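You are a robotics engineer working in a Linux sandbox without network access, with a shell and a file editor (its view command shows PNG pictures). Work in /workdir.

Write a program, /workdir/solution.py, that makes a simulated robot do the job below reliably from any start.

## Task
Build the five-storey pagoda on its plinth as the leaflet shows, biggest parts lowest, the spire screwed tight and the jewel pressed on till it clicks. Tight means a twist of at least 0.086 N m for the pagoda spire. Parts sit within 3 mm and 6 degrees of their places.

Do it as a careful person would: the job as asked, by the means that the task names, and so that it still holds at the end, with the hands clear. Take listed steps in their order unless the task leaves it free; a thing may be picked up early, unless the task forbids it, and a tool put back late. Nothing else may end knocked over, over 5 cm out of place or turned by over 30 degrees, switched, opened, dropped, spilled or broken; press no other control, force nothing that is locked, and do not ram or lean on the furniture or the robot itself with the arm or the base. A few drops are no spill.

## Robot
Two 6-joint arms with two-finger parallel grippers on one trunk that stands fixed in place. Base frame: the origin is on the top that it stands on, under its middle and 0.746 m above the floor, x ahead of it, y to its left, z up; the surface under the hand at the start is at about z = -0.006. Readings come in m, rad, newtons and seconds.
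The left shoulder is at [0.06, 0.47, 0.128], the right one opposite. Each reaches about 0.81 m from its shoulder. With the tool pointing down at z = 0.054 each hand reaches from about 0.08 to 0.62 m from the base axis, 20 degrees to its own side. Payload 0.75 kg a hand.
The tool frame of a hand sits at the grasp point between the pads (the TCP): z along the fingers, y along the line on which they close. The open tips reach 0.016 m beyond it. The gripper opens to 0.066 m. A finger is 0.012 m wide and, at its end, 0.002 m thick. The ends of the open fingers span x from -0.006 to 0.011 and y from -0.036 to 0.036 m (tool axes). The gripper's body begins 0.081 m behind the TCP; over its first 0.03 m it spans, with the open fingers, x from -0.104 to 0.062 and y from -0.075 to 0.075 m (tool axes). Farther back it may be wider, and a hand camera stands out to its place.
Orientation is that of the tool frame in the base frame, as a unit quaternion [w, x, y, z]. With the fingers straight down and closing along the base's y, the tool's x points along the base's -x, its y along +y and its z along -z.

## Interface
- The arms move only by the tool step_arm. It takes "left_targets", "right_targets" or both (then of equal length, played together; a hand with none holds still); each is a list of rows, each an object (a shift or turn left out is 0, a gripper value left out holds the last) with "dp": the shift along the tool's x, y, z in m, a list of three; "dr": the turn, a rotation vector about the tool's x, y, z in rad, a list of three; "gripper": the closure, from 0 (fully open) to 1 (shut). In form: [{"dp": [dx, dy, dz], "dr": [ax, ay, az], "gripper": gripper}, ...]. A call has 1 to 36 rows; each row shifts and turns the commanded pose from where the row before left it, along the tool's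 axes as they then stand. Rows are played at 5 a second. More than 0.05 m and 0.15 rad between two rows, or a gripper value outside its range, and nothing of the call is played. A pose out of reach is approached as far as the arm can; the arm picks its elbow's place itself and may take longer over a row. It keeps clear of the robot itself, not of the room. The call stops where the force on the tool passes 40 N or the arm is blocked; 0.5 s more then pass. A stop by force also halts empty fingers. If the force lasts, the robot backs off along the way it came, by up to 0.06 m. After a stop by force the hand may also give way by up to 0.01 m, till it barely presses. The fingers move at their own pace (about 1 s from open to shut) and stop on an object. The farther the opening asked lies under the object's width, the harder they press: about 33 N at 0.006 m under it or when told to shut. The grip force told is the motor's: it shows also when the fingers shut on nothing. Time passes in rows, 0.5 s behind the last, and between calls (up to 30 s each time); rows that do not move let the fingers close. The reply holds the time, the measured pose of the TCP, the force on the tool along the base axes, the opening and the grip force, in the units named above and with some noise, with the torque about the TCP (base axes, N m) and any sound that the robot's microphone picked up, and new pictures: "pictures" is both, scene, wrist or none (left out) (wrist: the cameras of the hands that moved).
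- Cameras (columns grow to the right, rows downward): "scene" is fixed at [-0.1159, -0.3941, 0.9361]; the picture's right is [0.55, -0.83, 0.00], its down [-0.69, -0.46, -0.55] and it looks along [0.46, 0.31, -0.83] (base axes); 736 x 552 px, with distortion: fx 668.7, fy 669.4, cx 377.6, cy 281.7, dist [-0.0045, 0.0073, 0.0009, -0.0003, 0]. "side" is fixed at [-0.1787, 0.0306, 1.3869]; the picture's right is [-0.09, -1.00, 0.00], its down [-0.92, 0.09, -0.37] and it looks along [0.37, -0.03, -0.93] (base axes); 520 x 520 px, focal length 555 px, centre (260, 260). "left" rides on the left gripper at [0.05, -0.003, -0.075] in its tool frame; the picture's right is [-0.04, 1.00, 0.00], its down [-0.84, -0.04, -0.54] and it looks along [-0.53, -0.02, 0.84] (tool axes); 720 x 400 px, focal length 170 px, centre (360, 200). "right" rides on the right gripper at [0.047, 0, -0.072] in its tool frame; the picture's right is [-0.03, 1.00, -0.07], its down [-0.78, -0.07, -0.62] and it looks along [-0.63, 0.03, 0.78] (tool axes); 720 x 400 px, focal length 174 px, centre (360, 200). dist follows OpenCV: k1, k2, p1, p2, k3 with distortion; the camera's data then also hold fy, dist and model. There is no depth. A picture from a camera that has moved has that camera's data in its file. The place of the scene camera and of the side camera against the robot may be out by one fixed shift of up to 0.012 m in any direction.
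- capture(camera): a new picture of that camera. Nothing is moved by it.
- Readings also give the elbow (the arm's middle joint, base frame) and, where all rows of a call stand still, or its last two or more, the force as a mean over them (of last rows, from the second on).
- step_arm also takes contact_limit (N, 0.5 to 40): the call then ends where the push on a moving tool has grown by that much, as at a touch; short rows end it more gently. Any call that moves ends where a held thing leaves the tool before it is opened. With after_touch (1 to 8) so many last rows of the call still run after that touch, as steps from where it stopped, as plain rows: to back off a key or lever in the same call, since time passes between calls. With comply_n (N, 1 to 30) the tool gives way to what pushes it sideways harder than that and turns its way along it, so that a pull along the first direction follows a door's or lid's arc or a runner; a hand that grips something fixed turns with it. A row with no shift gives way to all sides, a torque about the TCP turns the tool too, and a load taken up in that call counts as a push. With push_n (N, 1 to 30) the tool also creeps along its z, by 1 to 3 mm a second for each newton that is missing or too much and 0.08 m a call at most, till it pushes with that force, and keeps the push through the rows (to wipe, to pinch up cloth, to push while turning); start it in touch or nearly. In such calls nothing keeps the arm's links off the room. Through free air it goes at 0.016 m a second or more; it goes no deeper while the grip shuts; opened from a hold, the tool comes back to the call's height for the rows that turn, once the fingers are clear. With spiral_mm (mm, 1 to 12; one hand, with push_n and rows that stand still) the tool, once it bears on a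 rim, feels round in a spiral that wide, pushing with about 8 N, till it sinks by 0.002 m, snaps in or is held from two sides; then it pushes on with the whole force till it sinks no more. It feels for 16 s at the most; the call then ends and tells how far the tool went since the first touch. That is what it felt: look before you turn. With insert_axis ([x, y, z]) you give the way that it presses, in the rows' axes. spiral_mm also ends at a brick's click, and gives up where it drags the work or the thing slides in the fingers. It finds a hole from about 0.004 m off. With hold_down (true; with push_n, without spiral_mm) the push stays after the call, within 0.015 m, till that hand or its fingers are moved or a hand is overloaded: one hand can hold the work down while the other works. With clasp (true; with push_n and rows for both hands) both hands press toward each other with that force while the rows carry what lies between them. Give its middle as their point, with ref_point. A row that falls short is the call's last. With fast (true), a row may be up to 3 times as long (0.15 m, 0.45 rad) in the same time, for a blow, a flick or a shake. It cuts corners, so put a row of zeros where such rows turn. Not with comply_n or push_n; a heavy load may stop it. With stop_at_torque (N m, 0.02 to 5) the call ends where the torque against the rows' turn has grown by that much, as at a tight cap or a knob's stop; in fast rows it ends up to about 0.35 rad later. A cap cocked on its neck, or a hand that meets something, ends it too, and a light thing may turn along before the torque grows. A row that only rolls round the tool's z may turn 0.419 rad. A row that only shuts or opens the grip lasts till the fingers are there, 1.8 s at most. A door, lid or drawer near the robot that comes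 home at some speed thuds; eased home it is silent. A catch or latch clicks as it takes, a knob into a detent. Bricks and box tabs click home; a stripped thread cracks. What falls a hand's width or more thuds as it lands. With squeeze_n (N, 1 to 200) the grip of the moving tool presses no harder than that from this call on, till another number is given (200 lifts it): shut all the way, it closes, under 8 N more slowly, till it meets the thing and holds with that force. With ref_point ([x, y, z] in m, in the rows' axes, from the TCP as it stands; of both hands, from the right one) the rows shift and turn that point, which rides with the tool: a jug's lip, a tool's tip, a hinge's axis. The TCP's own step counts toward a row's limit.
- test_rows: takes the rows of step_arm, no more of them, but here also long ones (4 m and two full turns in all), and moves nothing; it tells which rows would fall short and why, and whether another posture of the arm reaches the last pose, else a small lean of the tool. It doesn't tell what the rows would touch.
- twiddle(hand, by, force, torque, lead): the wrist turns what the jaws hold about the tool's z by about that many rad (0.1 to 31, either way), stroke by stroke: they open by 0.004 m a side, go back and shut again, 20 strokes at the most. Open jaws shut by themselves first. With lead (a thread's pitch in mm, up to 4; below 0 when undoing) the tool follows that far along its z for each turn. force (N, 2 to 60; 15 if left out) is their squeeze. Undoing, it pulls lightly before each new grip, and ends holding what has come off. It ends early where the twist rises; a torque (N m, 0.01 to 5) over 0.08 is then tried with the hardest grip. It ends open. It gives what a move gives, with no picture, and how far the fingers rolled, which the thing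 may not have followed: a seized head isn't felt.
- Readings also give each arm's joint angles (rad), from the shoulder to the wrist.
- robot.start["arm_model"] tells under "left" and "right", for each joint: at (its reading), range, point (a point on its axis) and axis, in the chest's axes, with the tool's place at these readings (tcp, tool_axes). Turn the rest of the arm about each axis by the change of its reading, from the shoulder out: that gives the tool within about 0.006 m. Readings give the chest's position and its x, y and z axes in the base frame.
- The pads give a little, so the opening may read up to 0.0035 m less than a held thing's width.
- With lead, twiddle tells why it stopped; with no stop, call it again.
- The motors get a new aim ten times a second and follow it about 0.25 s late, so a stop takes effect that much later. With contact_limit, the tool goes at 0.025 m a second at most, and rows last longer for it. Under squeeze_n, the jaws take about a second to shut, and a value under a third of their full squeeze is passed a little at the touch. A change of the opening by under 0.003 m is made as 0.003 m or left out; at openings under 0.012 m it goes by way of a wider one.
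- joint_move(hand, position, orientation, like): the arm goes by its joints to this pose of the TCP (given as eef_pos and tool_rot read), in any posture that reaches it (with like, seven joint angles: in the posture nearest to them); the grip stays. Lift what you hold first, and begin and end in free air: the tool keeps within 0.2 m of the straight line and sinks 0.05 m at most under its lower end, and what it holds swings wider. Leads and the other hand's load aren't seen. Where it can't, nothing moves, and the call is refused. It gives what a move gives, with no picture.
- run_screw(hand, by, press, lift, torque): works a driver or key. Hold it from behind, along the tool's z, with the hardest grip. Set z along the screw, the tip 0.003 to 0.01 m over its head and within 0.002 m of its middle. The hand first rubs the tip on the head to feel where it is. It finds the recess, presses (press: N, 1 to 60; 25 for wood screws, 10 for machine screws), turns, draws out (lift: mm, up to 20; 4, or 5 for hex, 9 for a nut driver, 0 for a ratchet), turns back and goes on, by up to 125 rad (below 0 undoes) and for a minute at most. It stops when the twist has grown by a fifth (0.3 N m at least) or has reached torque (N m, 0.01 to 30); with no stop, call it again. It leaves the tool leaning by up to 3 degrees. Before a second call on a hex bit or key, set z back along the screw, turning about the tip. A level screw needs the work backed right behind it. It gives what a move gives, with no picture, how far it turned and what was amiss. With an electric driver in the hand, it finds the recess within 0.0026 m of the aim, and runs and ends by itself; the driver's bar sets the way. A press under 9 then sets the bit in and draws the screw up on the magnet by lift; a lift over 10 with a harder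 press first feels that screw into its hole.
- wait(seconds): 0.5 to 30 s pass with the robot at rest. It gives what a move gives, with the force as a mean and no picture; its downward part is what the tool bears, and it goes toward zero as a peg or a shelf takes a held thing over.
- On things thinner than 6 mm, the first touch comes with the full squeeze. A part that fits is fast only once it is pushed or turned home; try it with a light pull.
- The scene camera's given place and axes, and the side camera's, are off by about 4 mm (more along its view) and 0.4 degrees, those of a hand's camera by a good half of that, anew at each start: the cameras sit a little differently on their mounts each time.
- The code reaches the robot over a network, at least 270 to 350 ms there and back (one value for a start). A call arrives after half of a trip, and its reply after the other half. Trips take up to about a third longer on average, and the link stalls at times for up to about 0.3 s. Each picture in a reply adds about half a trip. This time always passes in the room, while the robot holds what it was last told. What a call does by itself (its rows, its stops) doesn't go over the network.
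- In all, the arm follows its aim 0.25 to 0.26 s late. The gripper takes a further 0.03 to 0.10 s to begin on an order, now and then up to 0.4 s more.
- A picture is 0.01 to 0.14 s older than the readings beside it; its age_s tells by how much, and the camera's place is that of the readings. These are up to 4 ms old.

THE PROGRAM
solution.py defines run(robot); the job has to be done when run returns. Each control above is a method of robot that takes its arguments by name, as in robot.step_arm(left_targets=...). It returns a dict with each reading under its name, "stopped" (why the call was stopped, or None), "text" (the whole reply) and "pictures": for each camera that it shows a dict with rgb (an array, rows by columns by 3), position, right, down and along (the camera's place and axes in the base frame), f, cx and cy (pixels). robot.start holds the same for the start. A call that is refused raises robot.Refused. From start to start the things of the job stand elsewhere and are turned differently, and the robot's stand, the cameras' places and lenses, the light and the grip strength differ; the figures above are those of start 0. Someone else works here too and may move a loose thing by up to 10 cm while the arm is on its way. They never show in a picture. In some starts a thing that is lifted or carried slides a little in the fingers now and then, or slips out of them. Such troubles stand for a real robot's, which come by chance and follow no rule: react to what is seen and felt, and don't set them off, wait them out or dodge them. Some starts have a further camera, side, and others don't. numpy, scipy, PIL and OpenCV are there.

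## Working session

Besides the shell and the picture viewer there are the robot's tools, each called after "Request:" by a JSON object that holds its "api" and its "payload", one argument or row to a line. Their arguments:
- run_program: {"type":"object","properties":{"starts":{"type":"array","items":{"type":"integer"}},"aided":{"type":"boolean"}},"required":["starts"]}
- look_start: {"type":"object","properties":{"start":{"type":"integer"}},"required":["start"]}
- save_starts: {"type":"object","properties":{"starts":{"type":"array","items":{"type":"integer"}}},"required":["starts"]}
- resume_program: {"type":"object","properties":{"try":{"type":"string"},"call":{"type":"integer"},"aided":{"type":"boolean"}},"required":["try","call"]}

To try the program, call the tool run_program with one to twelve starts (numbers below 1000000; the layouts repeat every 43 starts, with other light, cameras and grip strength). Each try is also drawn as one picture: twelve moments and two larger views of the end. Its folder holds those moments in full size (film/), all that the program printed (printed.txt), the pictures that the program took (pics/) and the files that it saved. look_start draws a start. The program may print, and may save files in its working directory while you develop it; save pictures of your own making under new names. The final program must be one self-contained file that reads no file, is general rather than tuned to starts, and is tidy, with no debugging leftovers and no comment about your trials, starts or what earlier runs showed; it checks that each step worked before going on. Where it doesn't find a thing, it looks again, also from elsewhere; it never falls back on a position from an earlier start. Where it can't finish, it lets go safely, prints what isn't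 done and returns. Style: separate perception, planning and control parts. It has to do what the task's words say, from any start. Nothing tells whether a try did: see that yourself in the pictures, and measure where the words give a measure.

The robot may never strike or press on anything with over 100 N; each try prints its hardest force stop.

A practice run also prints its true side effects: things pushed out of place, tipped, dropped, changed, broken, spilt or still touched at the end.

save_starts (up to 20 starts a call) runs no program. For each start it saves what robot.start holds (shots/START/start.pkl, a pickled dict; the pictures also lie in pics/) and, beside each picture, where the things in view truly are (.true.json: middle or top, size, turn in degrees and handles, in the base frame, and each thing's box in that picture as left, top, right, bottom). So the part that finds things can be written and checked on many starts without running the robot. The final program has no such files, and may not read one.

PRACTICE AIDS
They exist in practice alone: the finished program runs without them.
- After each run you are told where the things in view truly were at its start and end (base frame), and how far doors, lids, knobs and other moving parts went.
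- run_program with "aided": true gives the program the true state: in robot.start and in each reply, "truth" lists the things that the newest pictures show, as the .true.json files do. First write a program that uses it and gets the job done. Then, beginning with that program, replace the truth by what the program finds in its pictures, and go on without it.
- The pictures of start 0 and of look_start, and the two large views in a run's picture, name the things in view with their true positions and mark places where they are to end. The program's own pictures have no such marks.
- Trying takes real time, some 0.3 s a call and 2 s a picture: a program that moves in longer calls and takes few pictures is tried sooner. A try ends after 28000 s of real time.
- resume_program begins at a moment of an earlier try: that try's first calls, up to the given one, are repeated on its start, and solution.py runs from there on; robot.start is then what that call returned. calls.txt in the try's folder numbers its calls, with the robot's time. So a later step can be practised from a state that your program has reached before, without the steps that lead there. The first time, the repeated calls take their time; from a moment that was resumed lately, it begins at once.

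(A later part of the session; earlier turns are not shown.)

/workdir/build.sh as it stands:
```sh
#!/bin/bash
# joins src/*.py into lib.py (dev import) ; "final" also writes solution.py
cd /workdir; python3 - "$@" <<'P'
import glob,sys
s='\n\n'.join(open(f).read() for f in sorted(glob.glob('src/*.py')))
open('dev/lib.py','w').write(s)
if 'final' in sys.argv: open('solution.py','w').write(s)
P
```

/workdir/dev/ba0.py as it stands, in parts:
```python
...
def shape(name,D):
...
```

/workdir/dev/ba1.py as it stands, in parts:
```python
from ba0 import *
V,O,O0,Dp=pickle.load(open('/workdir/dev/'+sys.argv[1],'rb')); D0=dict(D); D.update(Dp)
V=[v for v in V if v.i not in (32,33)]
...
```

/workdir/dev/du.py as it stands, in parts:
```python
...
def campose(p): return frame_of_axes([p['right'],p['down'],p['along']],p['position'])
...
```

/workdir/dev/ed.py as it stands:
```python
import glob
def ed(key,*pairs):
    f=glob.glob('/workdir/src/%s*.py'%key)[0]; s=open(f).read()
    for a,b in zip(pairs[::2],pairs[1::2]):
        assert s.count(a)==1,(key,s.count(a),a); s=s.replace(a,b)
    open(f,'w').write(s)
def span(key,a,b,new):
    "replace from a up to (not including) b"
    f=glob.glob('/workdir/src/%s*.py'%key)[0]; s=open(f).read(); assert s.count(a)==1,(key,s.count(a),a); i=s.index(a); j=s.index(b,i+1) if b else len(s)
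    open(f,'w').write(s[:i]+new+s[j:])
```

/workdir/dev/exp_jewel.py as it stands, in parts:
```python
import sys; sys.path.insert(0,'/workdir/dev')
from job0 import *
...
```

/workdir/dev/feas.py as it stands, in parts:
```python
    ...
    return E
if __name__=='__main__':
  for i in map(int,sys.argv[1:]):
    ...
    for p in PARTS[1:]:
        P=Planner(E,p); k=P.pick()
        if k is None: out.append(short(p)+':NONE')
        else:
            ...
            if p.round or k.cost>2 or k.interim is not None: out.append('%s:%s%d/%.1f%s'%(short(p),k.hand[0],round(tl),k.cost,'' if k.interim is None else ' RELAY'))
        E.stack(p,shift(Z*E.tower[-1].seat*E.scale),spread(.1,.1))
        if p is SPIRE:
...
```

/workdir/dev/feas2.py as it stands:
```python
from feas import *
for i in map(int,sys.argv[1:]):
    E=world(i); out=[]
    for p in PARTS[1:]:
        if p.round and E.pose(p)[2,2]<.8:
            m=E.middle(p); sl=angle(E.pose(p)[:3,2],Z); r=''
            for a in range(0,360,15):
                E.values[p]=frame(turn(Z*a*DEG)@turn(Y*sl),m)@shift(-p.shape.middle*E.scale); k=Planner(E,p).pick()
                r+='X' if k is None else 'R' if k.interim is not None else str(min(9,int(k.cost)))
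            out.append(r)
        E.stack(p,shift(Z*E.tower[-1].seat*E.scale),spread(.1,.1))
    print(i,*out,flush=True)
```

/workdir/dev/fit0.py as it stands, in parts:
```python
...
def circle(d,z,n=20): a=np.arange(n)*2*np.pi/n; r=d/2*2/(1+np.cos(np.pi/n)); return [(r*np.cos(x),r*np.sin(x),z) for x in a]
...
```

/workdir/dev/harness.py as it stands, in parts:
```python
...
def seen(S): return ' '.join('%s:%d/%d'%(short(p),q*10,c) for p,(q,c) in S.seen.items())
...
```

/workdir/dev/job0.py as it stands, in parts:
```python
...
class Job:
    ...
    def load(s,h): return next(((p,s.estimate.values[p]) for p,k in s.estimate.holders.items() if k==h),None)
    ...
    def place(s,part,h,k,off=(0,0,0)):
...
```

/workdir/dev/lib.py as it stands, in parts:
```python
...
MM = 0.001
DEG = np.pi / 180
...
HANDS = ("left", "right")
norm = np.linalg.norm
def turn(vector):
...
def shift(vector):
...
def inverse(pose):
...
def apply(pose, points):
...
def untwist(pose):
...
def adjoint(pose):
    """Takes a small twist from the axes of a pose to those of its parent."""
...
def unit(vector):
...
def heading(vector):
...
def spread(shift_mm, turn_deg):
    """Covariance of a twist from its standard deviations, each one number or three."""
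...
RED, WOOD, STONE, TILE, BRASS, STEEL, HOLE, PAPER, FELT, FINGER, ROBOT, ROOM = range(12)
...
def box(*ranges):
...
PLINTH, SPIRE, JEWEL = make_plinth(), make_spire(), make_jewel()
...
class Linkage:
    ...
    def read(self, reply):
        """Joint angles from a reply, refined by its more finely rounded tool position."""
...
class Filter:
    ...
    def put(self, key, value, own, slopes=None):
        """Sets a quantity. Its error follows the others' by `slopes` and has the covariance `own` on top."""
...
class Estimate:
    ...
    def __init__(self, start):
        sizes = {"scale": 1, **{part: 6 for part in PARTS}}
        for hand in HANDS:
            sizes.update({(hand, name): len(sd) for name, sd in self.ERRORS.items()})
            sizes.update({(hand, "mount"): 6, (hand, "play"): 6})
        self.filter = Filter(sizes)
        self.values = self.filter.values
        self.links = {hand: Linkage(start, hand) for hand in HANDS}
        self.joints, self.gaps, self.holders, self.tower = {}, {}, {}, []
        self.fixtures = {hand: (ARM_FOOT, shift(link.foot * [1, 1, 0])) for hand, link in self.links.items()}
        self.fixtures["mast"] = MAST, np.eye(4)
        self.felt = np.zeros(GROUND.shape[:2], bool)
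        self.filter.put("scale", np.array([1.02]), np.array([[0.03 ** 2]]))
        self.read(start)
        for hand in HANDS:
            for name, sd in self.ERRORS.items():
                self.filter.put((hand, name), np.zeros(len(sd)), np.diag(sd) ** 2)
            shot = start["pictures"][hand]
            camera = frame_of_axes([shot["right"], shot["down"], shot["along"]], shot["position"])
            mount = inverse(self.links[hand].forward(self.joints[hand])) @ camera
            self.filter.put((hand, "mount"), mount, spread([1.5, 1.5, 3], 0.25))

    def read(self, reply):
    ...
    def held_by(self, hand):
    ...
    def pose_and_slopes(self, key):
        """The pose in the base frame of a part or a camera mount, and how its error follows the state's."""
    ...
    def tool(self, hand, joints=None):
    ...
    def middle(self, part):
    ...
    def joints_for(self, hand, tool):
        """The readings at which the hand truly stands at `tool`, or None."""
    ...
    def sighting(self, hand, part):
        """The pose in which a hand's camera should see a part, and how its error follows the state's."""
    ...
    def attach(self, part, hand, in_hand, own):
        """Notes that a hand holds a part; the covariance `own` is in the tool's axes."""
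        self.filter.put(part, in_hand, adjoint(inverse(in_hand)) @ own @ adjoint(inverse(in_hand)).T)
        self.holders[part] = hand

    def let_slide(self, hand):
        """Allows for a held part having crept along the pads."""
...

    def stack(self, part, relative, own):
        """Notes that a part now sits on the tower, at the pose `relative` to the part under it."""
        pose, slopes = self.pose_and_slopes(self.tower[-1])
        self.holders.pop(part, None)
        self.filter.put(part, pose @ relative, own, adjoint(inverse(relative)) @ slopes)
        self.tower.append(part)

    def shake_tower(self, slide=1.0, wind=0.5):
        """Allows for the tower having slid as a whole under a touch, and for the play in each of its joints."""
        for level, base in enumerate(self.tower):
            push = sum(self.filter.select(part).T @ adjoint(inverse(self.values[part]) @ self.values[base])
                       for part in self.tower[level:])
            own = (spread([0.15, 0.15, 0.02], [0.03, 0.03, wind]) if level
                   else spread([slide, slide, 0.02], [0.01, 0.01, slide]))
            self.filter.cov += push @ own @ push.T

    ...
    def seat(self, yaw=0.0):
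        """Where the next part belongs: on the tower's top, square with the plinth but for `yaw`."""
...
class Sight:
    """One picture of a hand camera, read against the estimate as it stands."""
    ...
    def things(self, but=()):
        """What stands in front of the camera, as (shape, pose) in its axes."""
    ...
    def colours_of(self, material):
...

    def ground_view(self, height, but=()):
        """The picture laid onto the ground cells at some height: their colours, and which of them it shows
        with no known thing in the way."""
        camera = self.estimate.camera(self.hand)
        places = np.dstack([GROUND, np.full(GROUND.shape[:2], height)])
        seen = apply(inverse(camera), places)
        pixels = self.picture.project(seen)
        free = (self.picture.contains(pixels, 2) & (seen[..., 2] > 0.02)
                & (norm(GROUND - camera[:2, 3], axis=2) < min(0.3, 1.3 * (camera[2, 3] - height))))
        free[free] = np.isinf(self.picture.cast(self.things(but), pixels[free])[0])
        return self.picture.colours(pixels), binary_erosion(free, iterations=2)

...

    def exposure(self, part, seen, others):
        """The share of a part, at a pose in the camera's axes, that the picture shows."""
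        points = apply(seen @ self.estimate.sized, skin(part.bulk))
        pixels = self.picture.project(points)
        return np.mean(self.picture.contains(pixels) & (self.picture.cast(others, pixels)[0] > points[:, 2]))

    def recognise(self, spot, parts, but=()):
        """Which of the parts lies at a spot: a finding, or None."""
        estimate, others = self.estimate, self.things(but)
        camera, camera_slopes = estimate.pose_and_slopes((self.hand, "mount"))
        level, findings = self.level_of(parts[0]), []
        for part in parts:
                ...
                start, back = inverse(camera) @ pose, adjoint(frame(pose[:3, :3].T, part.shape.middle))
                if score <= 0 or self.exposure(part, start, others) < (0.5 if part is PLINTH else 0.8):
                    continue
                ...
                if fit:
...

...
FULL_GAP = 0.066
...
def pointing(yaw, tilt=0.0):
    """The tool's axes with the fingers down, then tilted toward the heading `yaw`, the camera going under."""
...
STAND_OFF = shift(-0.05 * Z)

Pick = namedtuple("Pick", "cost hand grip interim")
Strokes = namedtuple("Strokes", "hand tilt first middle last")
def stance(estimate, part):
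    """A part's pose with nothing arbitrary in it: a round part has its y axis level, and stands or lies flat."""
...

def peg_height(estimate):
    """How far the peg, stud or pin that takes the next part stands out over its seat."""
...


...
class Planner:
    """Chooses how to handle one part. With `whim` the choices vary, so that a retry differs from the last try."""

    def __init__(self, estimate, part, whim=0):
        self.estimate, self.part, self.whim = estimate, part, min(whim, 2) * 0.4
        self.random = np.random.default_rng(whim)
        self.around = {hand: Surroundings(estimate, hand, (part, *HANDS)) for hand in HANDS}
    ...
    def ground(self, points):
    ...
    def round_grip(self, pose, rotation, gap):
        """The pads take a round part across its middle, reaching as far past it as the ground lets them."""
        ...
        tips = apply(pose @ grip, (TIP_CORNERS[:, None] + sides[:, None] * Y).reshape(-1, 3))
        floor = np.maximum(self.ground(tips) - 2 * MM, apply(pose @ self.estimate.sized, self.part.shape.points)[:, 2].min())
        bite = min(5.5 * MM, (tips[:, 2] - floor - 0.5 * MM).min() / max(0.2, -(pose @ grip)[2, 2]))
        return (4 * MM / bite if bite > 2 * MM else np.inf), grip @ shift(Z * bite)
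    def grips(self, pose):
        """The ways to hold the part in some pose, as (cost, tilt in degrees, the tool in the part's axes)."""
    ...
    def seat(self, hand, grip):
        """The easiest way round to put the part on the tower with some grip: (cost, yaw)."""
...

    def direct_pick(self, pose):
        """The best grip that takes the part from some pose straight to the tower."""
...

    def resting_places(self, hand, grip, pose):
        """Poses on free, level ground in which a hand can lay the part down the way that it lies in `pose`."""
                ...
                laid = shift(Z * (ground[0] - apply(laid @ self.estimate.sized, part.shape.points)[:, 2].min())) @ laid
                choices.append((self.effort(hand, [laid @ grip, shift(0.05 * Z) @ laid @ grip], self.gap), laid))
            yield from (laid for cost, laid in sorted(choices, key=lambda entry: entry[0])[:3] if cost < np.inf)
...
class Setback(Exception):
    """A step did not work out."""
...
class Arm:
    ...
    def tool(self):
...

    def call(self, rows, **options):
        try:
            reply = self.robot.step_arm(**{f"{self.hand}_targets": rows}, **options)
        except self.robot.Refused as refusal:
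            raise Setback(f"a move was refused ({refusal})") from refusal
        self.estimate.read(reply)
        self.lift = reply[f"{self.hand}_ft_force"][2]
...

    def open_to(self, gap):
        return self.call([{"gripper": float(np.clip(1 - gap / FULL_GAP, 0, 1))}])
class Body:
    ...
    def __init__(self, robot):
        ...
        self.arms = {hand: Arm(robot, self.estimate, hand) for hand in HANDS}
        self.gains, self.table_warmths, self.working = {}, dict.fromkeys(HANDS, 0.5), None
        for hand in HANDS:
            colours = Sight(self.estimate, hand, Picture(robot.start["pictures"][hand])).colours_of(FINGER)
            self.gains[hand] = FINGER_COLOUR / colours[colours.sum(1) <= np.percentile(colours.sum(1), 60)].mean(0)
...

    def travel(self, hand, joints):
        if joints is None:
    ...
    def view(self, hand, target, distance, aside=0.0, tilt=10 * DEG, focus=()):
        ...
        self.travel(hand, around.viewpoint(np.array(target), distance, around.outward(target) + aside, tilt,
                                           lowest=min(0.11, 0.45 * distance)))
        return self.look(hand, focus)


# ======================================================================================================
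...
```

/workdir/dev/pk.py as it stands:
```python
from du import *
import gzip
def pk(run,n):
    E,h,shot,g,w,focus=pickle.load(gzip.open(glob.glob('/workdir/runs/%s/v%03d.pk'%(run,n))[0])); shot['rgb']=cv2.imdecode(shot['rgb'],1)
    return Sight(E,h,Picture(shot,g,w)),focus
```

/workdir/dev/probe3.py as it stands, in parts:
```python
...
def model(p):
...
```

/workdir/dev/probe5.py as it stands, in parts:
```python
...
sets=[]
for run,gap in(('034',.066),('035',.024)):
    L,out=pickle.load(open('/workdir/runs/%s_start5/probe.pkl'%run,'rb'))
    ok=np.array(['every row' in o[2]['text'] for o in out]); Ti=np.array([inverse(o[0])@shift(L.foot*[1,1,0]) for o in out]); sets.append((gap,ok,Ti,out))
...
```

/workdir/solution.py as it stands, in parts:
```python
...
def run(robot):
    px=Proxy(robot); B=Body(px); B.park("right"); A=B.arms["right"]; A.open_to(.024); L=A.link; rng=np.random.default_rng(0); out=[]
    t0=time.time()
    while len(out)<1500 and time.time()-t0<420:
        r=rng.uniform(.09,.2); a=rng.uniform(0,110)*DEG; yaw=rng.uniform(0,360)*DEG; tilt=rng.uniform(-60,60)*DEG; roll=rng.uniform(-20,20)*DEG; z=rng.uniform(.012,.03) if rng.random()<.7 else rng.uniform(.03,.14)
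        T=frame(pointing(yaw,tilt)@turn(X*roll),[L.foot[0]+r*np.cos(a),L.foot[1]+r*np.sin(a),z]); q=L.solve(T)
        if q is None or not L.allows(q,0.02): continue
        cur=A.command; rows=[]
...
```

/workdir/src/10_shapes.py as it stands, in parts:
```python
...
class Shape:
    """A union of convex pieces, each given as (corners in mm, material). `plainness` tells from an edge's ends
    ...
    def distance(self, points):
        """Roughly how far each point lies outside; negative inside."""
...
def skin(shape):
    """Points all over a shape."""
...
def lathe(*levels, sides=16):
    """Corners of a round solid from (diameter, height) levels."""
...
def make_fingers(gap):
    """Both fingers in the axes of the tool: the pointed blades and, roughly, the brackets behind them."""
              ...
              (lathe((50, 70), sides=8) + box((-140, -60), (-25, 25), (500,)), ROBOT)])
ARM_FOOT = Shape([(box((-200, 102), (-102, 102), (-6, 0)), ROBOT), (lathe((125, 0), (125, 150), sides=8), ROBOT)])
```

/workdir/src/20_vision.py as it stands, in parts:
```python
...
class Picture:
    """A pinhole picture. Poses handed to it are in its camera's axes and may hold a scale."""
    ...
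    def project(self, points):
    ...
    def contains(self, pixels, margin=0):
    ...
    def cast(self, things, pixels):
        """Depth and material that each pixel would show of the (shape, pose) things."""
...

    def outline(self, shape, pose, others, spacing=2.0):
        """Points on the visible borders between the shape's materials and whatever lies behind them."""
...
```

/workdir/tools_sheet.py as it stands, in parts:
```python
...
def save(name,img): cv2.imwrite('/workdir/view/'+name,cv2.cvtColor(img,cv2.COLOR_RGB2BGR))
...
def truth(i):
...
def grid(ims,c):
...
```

```bash
cd /workdir
cat > /tmp/e1.py <<'E'
import sys; sys.path.insert(0,'/workdir/dev')
from ed import *
ed('10','''ARM_FOOT = Shape([(box((-200, 102), (-102, 102), (-6, 0)), ROBOT), (lathe((125, 0), (125, 150), sides=8), ROBOT)])''',
'''ARM_FOOT = Shape([(box((-200, 102), (-102, 102), (-6, 0)), ROBOT),
                  (lathe((155, 0), (155, 70), (100, 150), sides=8), ROBOT)])''')
ed('20','''    def outline(self, shape, pose, others, spacing=2.0):''','''    def exposure(self, shape, pose, others):
        """The share of a shape that is in the picture and not hidden by the others."""
        points = apply(pose, skin(shape))
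        pixels = self.project(points)
        return np.mean(self.contains(pixels) & (self.cast(others, pixels)[0] > points[:, 2]))

    def outline(self, shape, pose, others, spacing=2.0):''')
span('35','    def exposure(self, part, seen, others):','    def recognise','')
ed('35','''                if score <= 0 or self.exposure(part, start, others) < (0.5 if part is PLINTH else 0.8):''',
'''                if score <= 0 or self.picture.exposure(part.bulk, start, others) < (0.5 if part is PLINTH else 0.8):''',
'''    def ground_view(self, height, but=()):''','''    def misses_tower(self):
        """Whether the tower's top should show well, and yet nothing of the tower was seen."""
        tower = self.estimate.tower
        expected = self.estimate.sighting(self.hand, tower[-1])[0]
        return (not set(tower) & set(self.seen)
                and self.picture.exposure(tower[-1].bulk, expected, self.things(tower)) > 0.6)

    def ground_view(self, height, but=()):''')
ed('30','''        self.joints, self.gaps, self.holders, self.tower = {}, {}, {}, []''','''        self.joints, self.gaps, self.holders, self.tower, self.fastened = {}, {}, {}, [], set()''',
'''        self.holders[part] = hand
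''','''        self.holders[part] = hand
        self.fastened.discard(part)
''')
span('30','    def stack(self, part, relative, own):','    def shake_tower','''    def expect_on_tower(self, part, own):
        """Supposes that a part rests on the tower's top, give or take the covariance `own`."""
        pose, slopes = self.pose_and_slopes(self.tower[-1])
        resting = self.seat() @ shift(Z * part.proud)
        self.filter.put(part, resting, own, adjoint(inverse(resting) @ pose) @ slopes)

    def count_in(self, part):
        """Adds a part to the tower if it has been seen where it belongs."""
        off = inverse(self.seat()) @ self.pose(part)
        if norm(apply(off, part.shape.middle)[:2]) < 2.5 * MM and abs(off[2, 3] - part.proud) < 3 * MM:
            self.expect_on_tower(part, spread([0.3, 0.3, 1 if part.round else 0.3], 0.5))
            self.tower.append(part)

    def daylight(self, part):
        """How far a part of the tower stands over its seat."""
        under = self.tower[self.tower.index(part) - 1]
        return self.pose(part)[2, 3] - self.pose(under)[2, 3] - under.seat * self.scale

''')
# planner
ed('45','''Pick = namedtuple("Pick", "cost hand grip interim")''','''Pick = namedtuple("Pick", "cost hand grip gap interim", defaults=(np.inf, None, None, None, None))''',
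'''    """Chooses how to handle one part. With `whim` the choices vary, so that a retry differs from the last try."""

    def __init__(self, estimate, part, whim=0):
        self.estimate, self.part, self.whim = estimate, part, min(whim, 2) * 0.4''',
'''    """Chooses how to handle one part. With `whim` the choices vary, so that a retry differs from the last try.
    `permits(hand, tool, gap)` tells whether the robot lets a hand come that near to itself."""

    def __init__(self, estimate, part, whim=0, permits=lambda hand, tool, gap: True):
        self.estimate, self.part, self.whim, self.permits = estimate, part, min(whim, 2) * 0.4, permits''',
'''        floor = np.maximum(self.ground(tips) - 2 * MM, apply(pose @ self.estimate.sized, self.part.shape.points)[:, 2].min())
''','''        underside = apply(pose @ self.estimate.sized, self.part.shape.points)[:, 2].min()
        floor = np.maximum(self.ground(tips) - 2 * MM, underside)
''')
span('45','    def direct_pick(self, pose):','    def resting_places','''    def approach(self, hand, tool, gap):
        """The effort of getting to a grip and away with the part."""
        effort = self.effort(hand, [tool, tool @ STAND_OFF, lifted(tool)], gap)
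        return effort + np.exp((0.15 - norm(apply(tool, -0.04 * Z) - self.estimate.links[hand].foot)) / 0.02)

    def direct_pick(self, pose):
        """The best grip that takes the part from some pose straight to the tower."""
        best = Pick()
        for (cost, tilt, grip), hand in itertools.product(sorted(self.grips(pose), key=lambda entry: entry[0]), HANDS):
            if cost < best.cost:
                cost += self.approach(hand, pose @ grip, self.gap)
            if cost < best.cost:
                if (hand, tilt) not in self.seat_costs:
                    self.seat_costs[hand, tilt] = self.seat(hand, grip)[0]
                cost += self.seat_costs[hand, tilt]
            if cost < best.cost and self.permits(hand, pose @ grip, self.gap):
                best = Pick(cost, hand, grip, self.gap)
        return best

    def makeshift_grips(self, pose):
        """Grips that only have to carry the part, as (cost, grip, gap). A lying round part may be taken askew."""
        if not self.part.round or pose[2, 2] > 0.8:
            yield from ((cost, grip, self.gap) for cost, _, grip in self.grips(pose))
            return
        for skew, tilt in np.array(box(range(0, 360, 15), range(-60, 61, 15))) * DEG:
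            if self.part is JEWEL or abs(np.sin(skew)) < 0.6:
                gap = self.gap + 0.008 * abs(np.sin(skew))
                cost, grip = self.round_grip(pose, pose[:3, :3].T @ pointing(heading(pose[:, 2]) + skew, tilt), gap)
                yield cost + abs(tilt) + abs(np.sin(skew)) + 3 * np.sin(2 * skew) ** 2, grip, gap

    def relay_pick(self, pose):
        """The best grip that takes the part to an interim place from which it can go to the tower."""
        picks = [Pick(2 + cost + self.approach(hand, pose @ grip, gap), hand, grip, gap)
                 for (cost, grip, gap), hand in itertools.product(self.makeshift_grips(pose), HANDS) if cost < np.inf]
        picks = (pick for pick in sorted(picks, key=lambda pick: pick.cost)
                 if pick.cost < np.inf and self.permits(pick.hand, pose @ pick.grip, pick.gap))
        for pick in itertools.islice(picks, 3):
            places = itertools.islice(self.resting_places(pick.hand, pick.grip, pose), 12)
            cost, interim = min(((self.direct_pick(place).cost + 0.05 * rank, place) for rank, place in
                                 enumerate(places)), key=lambda entry: entry[0], default=(np.inf, None))
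            if cost < np.inf:
                return pick._replace(interim=interim)
        return Pick()

    def pick(self):
        """How to take the part: straight to the tower or, where that is hard, to an interim place."""
        pose = stance(self.estimate, self.part)
        direct = self.direct_pick(pose)
        return direct if direct.cost < 5 else min(direct, self.relay_pick(pose), key=lambda pick: pick.cost)

''')
ed('45','''def peg_height(estimate):''','''def lifted(tool):
    return shift(0.05 * Z) @ tool


def peg_height(estimate):''','''[laid @ grip, shift(0.05 * Z) @ laid @ grip]''','''[laid @ grip, lifted(laid @ grip)]''')
# control
ed('50','''    def open_to(self, gap):''','''    def permits(self, goal):
        """Asks the robot whether it would let the tool go to a pose, with the fingers as they are."""
        target = self.estimate.joints_for(self.hand, goal)
        if target is None:
            return False
        poses = [self.command, *map(self.link.forward, np.linspace(self.joints, target, 4)[1:])]
        steps = [untwist(inverse(before) @ after).tolist() for before, after in zip(poses, poses[1:])]
        reply = self.ask(self.robot.test_rows, [{"dp": step[:3], "dr": step[3:]} for step in steps])
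        return "fall short" not in reply["text"]

    def open_to(self, gap):''',
'''    def call(self, rows, **options):
        try:
            reply = self.robot.step_arm(**{f"{self.hand}_targets": rows}, **options)
        except self.robot.Refused as refusal:
            raise Setback(f"a move was refused ({refusal})") from refusal
''','''    def ask(self, control, rows, **options):
        try:
            return control(**{f"{self.hand}_targets": rows}, **options)
        except self.robot.Refused as refusal:
            raise Setback(f"a call was refused ({refusal})") from refusal

    def call(self, rows, **options):
        reply = self.ask(self.robot.step_arm, rows, **options)
''',
'''        self.gains, self.table_warmths, self.working = {}, dict.fromkeys(HANDS, 0.5), None
        for hand in HANDS:
            colours = Sight(self.estimate, hand, Picture(robot.start["pictures"][hand])).colours_of(FINGER)''',
'''        self.pictures = {hand: Picture(robot.start["pictures"][hand]) for hand in HANDS}
        self.gains, self.table_warmths, self.working = {}, dict.fromkeys(HANDS, 0.5), None
        for hand, picture in self.pictures.items():
            colours = Sight(self.estimate, hand, picture).colours_of(FINGER)''',
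'''    def travel(self, hand, joints):''','''    def permits(self, hand, tool, gap):
        """Whether the robot lets a hand come to a pose near the arm's own foot, with a little to spare."""
        arm = self.arms[hand]
        inward = (arm.link.foot - tool[:3, 3]) * [1, 1, 0]
        if norm(inward) > 0.27:
            return True
        if abs(arm.gap - gap) > 0.004:
            arm.open_to(gap)
        return arm.permits(shift(0.004 * unit(inward)) @ tool)

    def travel(self, hand, joints):''',
'''                                           lowest=min(0.11, 0.45 * distance)))
''','''                                           lowest=min(0.11, 0.45 * distance)))
        if self.arms[hand].gap < 0.05 and not self.estimate.held_by(hand):
            self.arms[hand].open_to(FULL_GAP)
''')
E
python3 /tmp/e1.py && ./build.sh
python3 - <<'E'
import re
for f in ('feas.py','feas2.py'):
    s=open('/workdir/dev/'+f).read()
    s=s.replace("E.stack(p,shift(Z*E.tower[-1].seat*E.scale),spread(.1,.1))","E.expect_on_tower(p,spread(.1,.1)); E.tower.append(p)").replace("if k is None","if k.hand is None").replace("Planner(E,p).pick()","Planner(E,p,0,permit(E)).pick()").replace("P=Planner(E,p); k=P.pick()","P=Planner(E,p,0,permit(E)); k=P.pick()")
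    if f=='feas.py': s=s.replace("if __name__","""def permit(E):
    def f(hand,tool,gap):
        P=np.vstack([make_fingers(round(gap,3)).points*1000,box((-25,11),(-85,85),(-89,)),[(-110,0,-103),(76,0,-99)]]); P=(apply(tool,P/1000)-E.links[hand].foot*[1,1,0])*1000
        q=np.stack([norm(P[:,:2],axis=-1)-62,P[:,2]-68],-1); return (norm(np.maximum(q,0),axis=-1)).min()>42+4
    return f
if __name__""")
    open('/workdir/dev/'+f,'w').write(s)
E
cd dev; time python3 feas2.py 4 5 8 11 16 21 22 & cd dev 2>/dev/null; python3 feas2.py 26 29 33 37 38 39; wait
```

```text
26 222222222222222222222222 2222222223RRRR43334RRRRR
4 222221111222222221111222 222223RRRRR4444RRRRRR222
29 222222222223322222332222 RRRRR3RRXXRRRXXXXXXXXRRR
5 222222221222222222112222 XXXR4RXXXXXXXXRRRXXRXXRX
33 222222221222222222112222 2223334RRRRRR444RRRRRR33
8 222222221122222222221122 RR2222222RRRRRR2222222RR
11 111111111122222211111111 RRRRR22222RRRRRR2222222R
37 222222222222222222222222 RRR322222233RRRRRRRRRRRR
38 33RR43333222222222222333 222222222222222222222222
16 222221111122222221111122 322222233RRRR43334RRRR33
39 221111111122222222211222 R3222222223RRRRR4RR4RRRR
21 222222211122222222211122 R32222222223RRRR33333RRR
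22 RRR22222222RRRR3222222RR 222222222222222222222222
real	1m13.461s
user	1m10.165s
sys	0m0.140s
```

```bash
cd /workdir/dev && cat > /tmp/j.py <<'E'
import sys; sys.path.insert(0,'/workdir/dev')
from feas import *
ims=[]
for i in (5,29,33,4,37,39):
    st=load(i); T=truth(i); t=T['spire jewel']; print(i,{k:t[k] for k in ('centre','yaw','tilt','foot_top_z')},T['pagoda plinth']['foot_top_z'])
    for cam in ('scene','side'):
        if cam not in st['pictures']: ims.append(np.zeros((300,300,3),np.uint8)); continue
        p=st['pictures'][cam]; c=Picture(p).project(apply(inverse(campose(p)),np.array(t['centre']))); z=3 if cam=='scene' else 5
        ims.append(cv2.warpAffine(p['rgb'],np.c_[np.eye(2)*z,150-c*z],(300,300),flags=cv2.INTER_CUBIC))
save('s.png',grid(ims,4))
E
python3 /tmp/j.py
```

```text
5 {'centre': [0.107, -0.36, 0.005], 'yaw': -126.0, 'tilt': 90, 'foot_top_z': [-0.004, 0.013]} [-0.002, 0.028]
29 {'centre': [0.125, -0.36, 0.006], 'yaw': -133.0, 'tilt': 90, 'foot_top_z': [-0.002, 0.014]} [0.0, 0.03]
33 {'centre': [0.182, -0.404, 0.006], 'yaw': 174.0, 'tilt': 90, 'foot_top_z': [-0.001, 0.012]} [-0.001, 0.028]
4 {'centre': [0.202, -0.449, 0.011], 'yaw': 151.0, 'tilt': 90, 'foot_top_z': [0.003, 0.019]} [-0.003, 0.027]
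37 {'centre': [0.015, -0.327, -0.003], 'yaw': -15.0, 'tilt': 90, 'foot_top_z': [-0.01, 0.003]} [-0.01, 0.019]
39 {'centre': [0.071, -0.323, 0.0], 'yaw': -37.0, 'tilt': 90, 'foot_top_z': [-0.006, 0.007]} [-0.006, 0.022]
```

View /workdir/view/s.png

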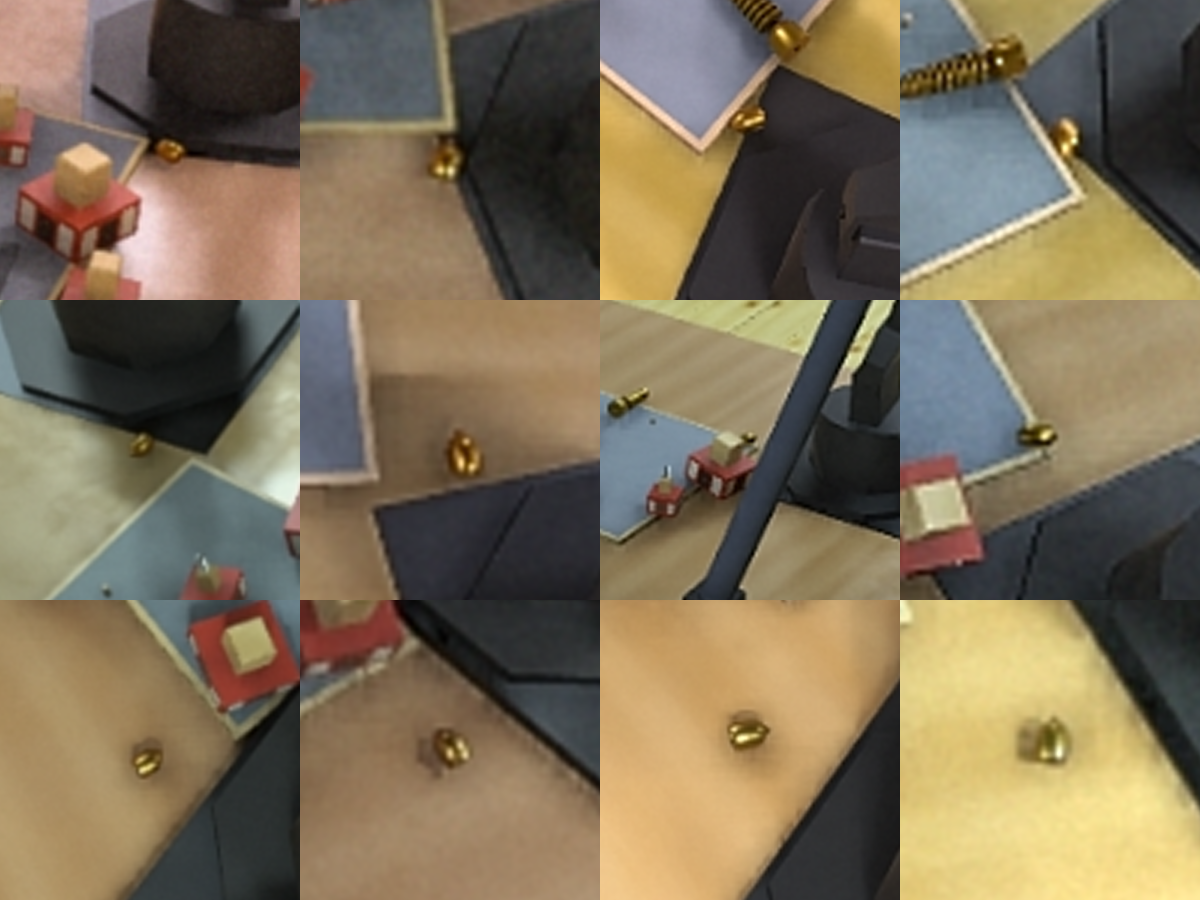

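```bash
cd /workdir/dev && cat > probe7.py <<'E'
from probe5 import *
ok=np.concatenate([s[1] for s in sets]); T=np.array([inverse(t) for s in sets for t in s[2]]); gaps=np.concatenate([[s[0]]*len(s[1]) for s in sets])
FP=np.array([apply(t,make_fingers(g).points) for t,g in zip(T,gaps)])
def pts(sh): return np.einsum('nij,kj->nki',T[:,:3,:3],np.array(sh)/1000)+T[:,None,:3,3]
def m1(p):
    a,b,z0,d,H,m=p[:6]
    foot=Shape([(box((a,),(-b,b),(-10,z0))+box((b,-200),(-a,a),(-10,z0))+lathe((d,H),sides=12)+box((-200,),(-d/2,d/2),(H/2,)),1)])
    f=lambda P: foot.distance(P.reshape(-1,3)).reshape(len(T),-1).min(1)*1000-m
    return np.array([f(FP),f(pts(box((p[6],p[7]),(-p[8],p[8]),(p[9],)))),f(pts(box((p[10],),(-p[14],p[14]),(p[11],))+box((p[12],),(-p[15],p[15]),(p[13],))))])
for model,p0 in((m1,[102,42,6,125,79,10,-35,25,75,-75,-100,-85,62,-80.,20,20]),(m1,[102,42,60,160,79,5,-35,25,75,-75,-100,-85,62,-80.,20,20])):
    p0=np.array(p0)
    def loss(p): 
        d=model(p).min(0); return np.logaddexp(0,-np.where(ok,d,-d)/1.5).clip(0,12).sum()+((p-p0)**2).sum()/800
    r=minimize(loss,p0,method='L-BFGS-B',options=dict(eps=.2,maxiter=50)); d=model(r.x)
    print(r.x.round(),'wrong',((d.min(0)>0)!=ok).sum(),len(ok),Counter(d.argmin(0)[~ok])); m=d.min(0)
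    print([(lo,int(((m>=lo)&(m<lo+3)).sum()),int(ok[(m>=lo)&(m<lo+3)].sum())) for lo in range(-15,15,3)])
E
time python3 probe7.py
```

```text
[  80.   52.   45.  156.   91.   17.  -22.   11.   85.  -88. -103. -102.   64.  -88.   30.   12.] wrong 131 2400 Counter({np.int64(0): 845, np.int64(2): 228, np.int64(1): 200})
[(-15, 67, 1), (-12, 71, 6), (-9, 69, 7), (-6, 53, 12), (-3, 59, 27), (0, 86, 56), (3, 53, 39), (6, 70, 60), (9, 61, 59), (12, 73, 68)]
[  93.   53.   62.  166.  102.    4.  -21.    7.   88.  -87. -102.  -99.   74.  -91.   32.    4.] wrong 128 2400 Counter({np.int64(0): 870, np.int64(2): 220, np.int64(1): 183})
[(-15, 85, 2), (-12, 67, 2), (-9, 64, 7), (-6, 68, 15), (-3, 61, 25), (0, 77, 52), (3, 65, 46), (6, 66, 56), (9, 65, 61), (12, 60, 59)]
real	0m59.002s
user	0m55.852s
sys	0m1.636s
```

```bash
cd /workdir && sed -i 's/B.park("right"); //; s/r=rng.uniform(.09,.2)/r=rng.uniform(.095,.135) if rng.random()<.5 else rng.uniform(.135,.21)/' solution.py && sed -i 's/        if q is None or not L.allows(q,0.02): continue/        if q is None or not L.allows(q,0.02) or abs(dist(T,L))>22: continue/' solution.py && cat >> solution.py <<'E'
def dist(tool,L):
    P=np.vstack([make_fingers(.024).points*1000,box((-25,11),(-85,85),(-89,)),[(-110,0,-103),(76,0,-99)]]); P=(apply(tool,P/1000)-L.foot*[1,1,0])*1000
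    q=np.stack([norm(P[:,:2],axis=-1)-62,P[:,2]-68],-1); return (norm(np.maximum(q,0),axis=-1)).min()-42
E
```

```text
(no output)
```

Request:
{"api": "run_program", "payload": {
  "starts": [29],
  "aided": true
}}

```text
start 29: the program ran to its end; ended at 433 s after 1501 calls; force stops 0; side effects: none; picture: runs/036_start29/film.png
truly, at the start (base frame, m): pagoda plinth middle [0.339, -0.002, 0.015], turned -163.0 degrees; biggest pagoda storey middle [0.315, -0.346, 0.036], turned -130.0 degrees; biggest pagoda roof middle [0.258, 0.181, 0.018], turned 82.0 degrees; big pagoda storey middle [0.154, -0.204, 0.032], turned 86.0 degrees; big pagoda roof middle [0.395, 0.31, 0.018], turned -64.0 degrees; medium pagoda storey middle [0.203, -0.144, 0.032], turned 140.0 degrees; medium pagoda roof middle [0.386, 0.15, 0.018], turned 175.0 degrees; small pagoda storey middle [0.288, -0.144, 0.032], turned 146.0 degrees; small pagoda roof middle [0.173, 0.345, 0.014], turned -112.0 degrees; smallest pagoda storey middle [0.256, -0.229, 0.034], turned -162.0 degrees; smallest pagoda roof middle [0.377, -0.168, 0.017], turned 79.0 degrees; pagoda spire middle [0.189, -0.338, 0.016], turned 145.0 degrees; spire jewel middle [0.125, -0.36, 0.006], turned -133.0 degrees; storey board middle [0.259, -0.243, 0.007], turned -105.0 degrees; roof board middle [0.337, 0.247, 0.004], turned -98.0 degrees; pagoda leaflet middle [0.575, -0.03, 0.132], turned -99.0 degrees
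truly, at the end (base frame, m): pagoda plinth middle [0.339, -0.002, 0.015], turned -163.0 degrees; biggest pagoda storey middle [0.315, -0.346, 0.036], turned -130.0 degrees; biggest pagoda roof middle [0.258, 0.181, 0.018], turned 82.0 degrees; big pagoda storey middle [0.154, -0.204, 0.032], turned 86.0 degrees; big pagoda roof middle [0.395, 0.31, 0.018], turned -64.0 degrees; medium pagoda storey middle [0.203, -0.144, 0.032], turned 140.0 degrees; medium pagoda roof middle [0.386, 0.15, 0.018], turned 175.0 degrees; small pagoda storey middle [0.288, -0.144, 0.032], turned 146.0 degrees; small pagoda roof middle [0.173, 0.345, 0.014], turned -112.0 degrees; smallest pagoda storey middle [0.256, -0.229, 0.034], turned -162.0 degrees; smallest pagoda roof middle [0.377, -0.168, 0.017], turned 79.0 degrees; pagoda spire middle [0.189, -0.338, 0.016], turned 145.0 degrees; spire jewel middle [0.125, -0.36, 0.006], turned -133.0 degrees; storey board middle [0.259, -0.243, 0.007], turned -105.0 degrees; roof board middle [0.337, 0.247, 0.004], turned -98.0 degrees; pagoda leaflet middle [0.575, -0.03, 0.132], turned -99.0 degrees
right hand would fall short: row 3 (row 3: the arm would meet the robot's body; short by 0.003 m and 0.017 rad; no clear posture reaches the last pose from here; it does with the tool turned by [-0.192, 0.0, -0.175] rad about the base axes)
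1500 352.430876493454
```

```bash
cd /workdir/dev && sed -i "s/(('034',.066),('035',.024))/(('036_start29',.024),)/; s/%s_start5/%s/" probe5.py && python3 probe7.py && cat > /tmp/j.py <<'E'
import sys; sys.path.insert(0,'/workdir/dev')
from probe5 import *
ok=sets[0][1]; T=np.array([inverse(t) for t in sets[0][2]])
F=make_fingers(.024).points; FP=np.array([apply(t,F) for t in T])*1000; r=norm(FP[...,:2],axis=-1); k=r.argmin(1); n=np.arange(len(T))
ims=[]
for sel in (F[k,2]>0,(F[k,2]<0)&(F[k,2]>-.07)):
    im=np.full((480,560,3),255,np.uint8); im2=im.copy()
    for R in (90,100,110,120): cv2.circle(im,(130,470),int(R*3.2),(220,220,220)); cv2.line(im2,(int((R-60)*6),0),(int((R-60)*6),480),(220,220,220))
    for z in range(0,140,20): cv2.line(im2,(0,440-z*3),(560,440-z*3),(220,220,220))
    for p,o in zip(FP[n,k][sel],ok[sel]):
        c=(0,160,0) if o else (255,0,0)
        if p[2]<70: cv2.circle(im,(int(130+p[0]*3.2),int(470-p[1]*3.2)),2,c,-1)
        cv2.circle(im2,(int((norm(p[:2])-60)*6),int(440-p[2]*3)),2,c,-1)
    ims+=[im,im2]
save('s.png',grid(ims,2))
E
python3 /tmp/j.py
```

```text
[  81.   51.    4.  179.   89.   12.  -17.   12.   80.  -88. -138. -106.   59.  -84.   24.   23.] wrong 192 1500 Counter({np.int64(0): 619, np.int64(1): 133, np.int64(2): 117})
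[(-15, 132, 6), (-12, 130, 9), (-9, 109, 18), (-6, 103, 19), (-3, 92, 34), (0, 121, 69), (3, 106, 77), (6, 114, 101), (9, 99, 94), (12, 72, 71)]
[ 109.   53.   87.  133.  131.  -11.  -25.    8.   77.  -81. -140. -115.   63.  -81.    7.   17.] wrong 187 1500 Counter({np.int64(0): 580, np.int64(1): 158, np.int64(2): 131})
[(-15, 101, 3), (-12, 114, 7), (-9, 126, 15), (-6, 102, 24), (-3, 93, 37), (0, 103, 52), (3, 98, 74), (6, 103, 89), (9, 81, 79), (12, 72, 69)]
```

View /workdir/view/s.png

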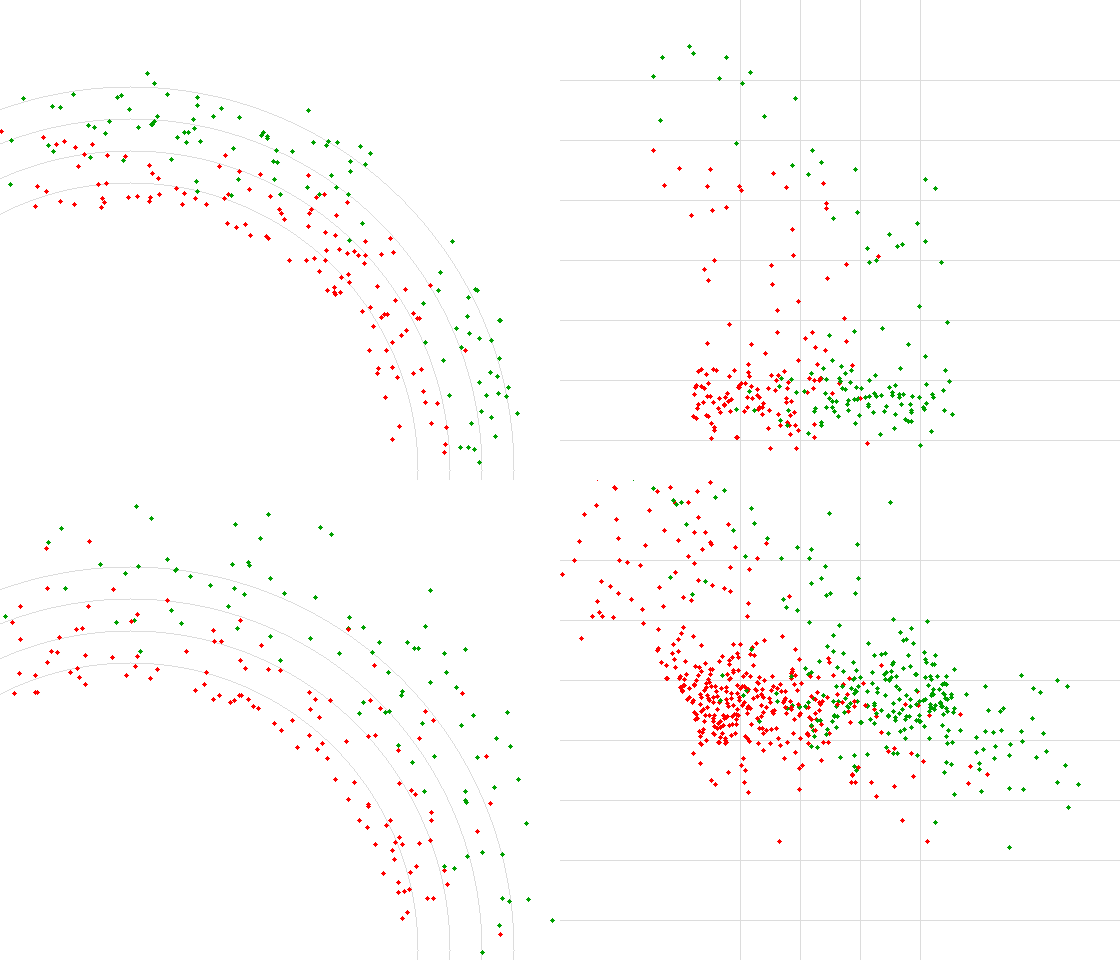

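```bash
cd /workdir/dev && cat > felt.py <<'E'
from pk import *
ims=[]
for d in sorted(glob.glob('/workdir/runs/%s_start*'%sys.argv[1])):
    i=int(d.split('start')[1]); f=sorted(glob.glob(d+'/v*.pk'))[-1]; E=pickle.load(gzip.open(f))[0]
    im=np.full((*E.felt.shape,3),230,np.uint8); im[E.boards]=(255,200,100); im[E.felt]=(60,60,200); T=truth(i%43)
    for n in ('storey board','roof board'):
        t=T[n]; c=np.array(box((-.5,.5),(-.5,.5)))[[0,1,3,2]]*t['size'][:2]@turn(-Z*t['yaw']*DEG)[:2,:2]+t['centre'][:2]+(E.middle(PLINTH)-T['pagoda plinth']['centre'])[:2]
        cv2.polylines(im,[((c-GROUND[0,0])/GROUND_CELL).round().astype(np.int32)[:,::-1]],True,(0,160,0))
    im=im[::-1,::-1][40:].copy(); cv2.putText(im,str(i),(5,15),0,.5,(0,0,0)); ims.append(im[:,80:])
save('s.png',grid(ims[:9],3))
E
python3 felt.py 033
```

```text
(no output)
```

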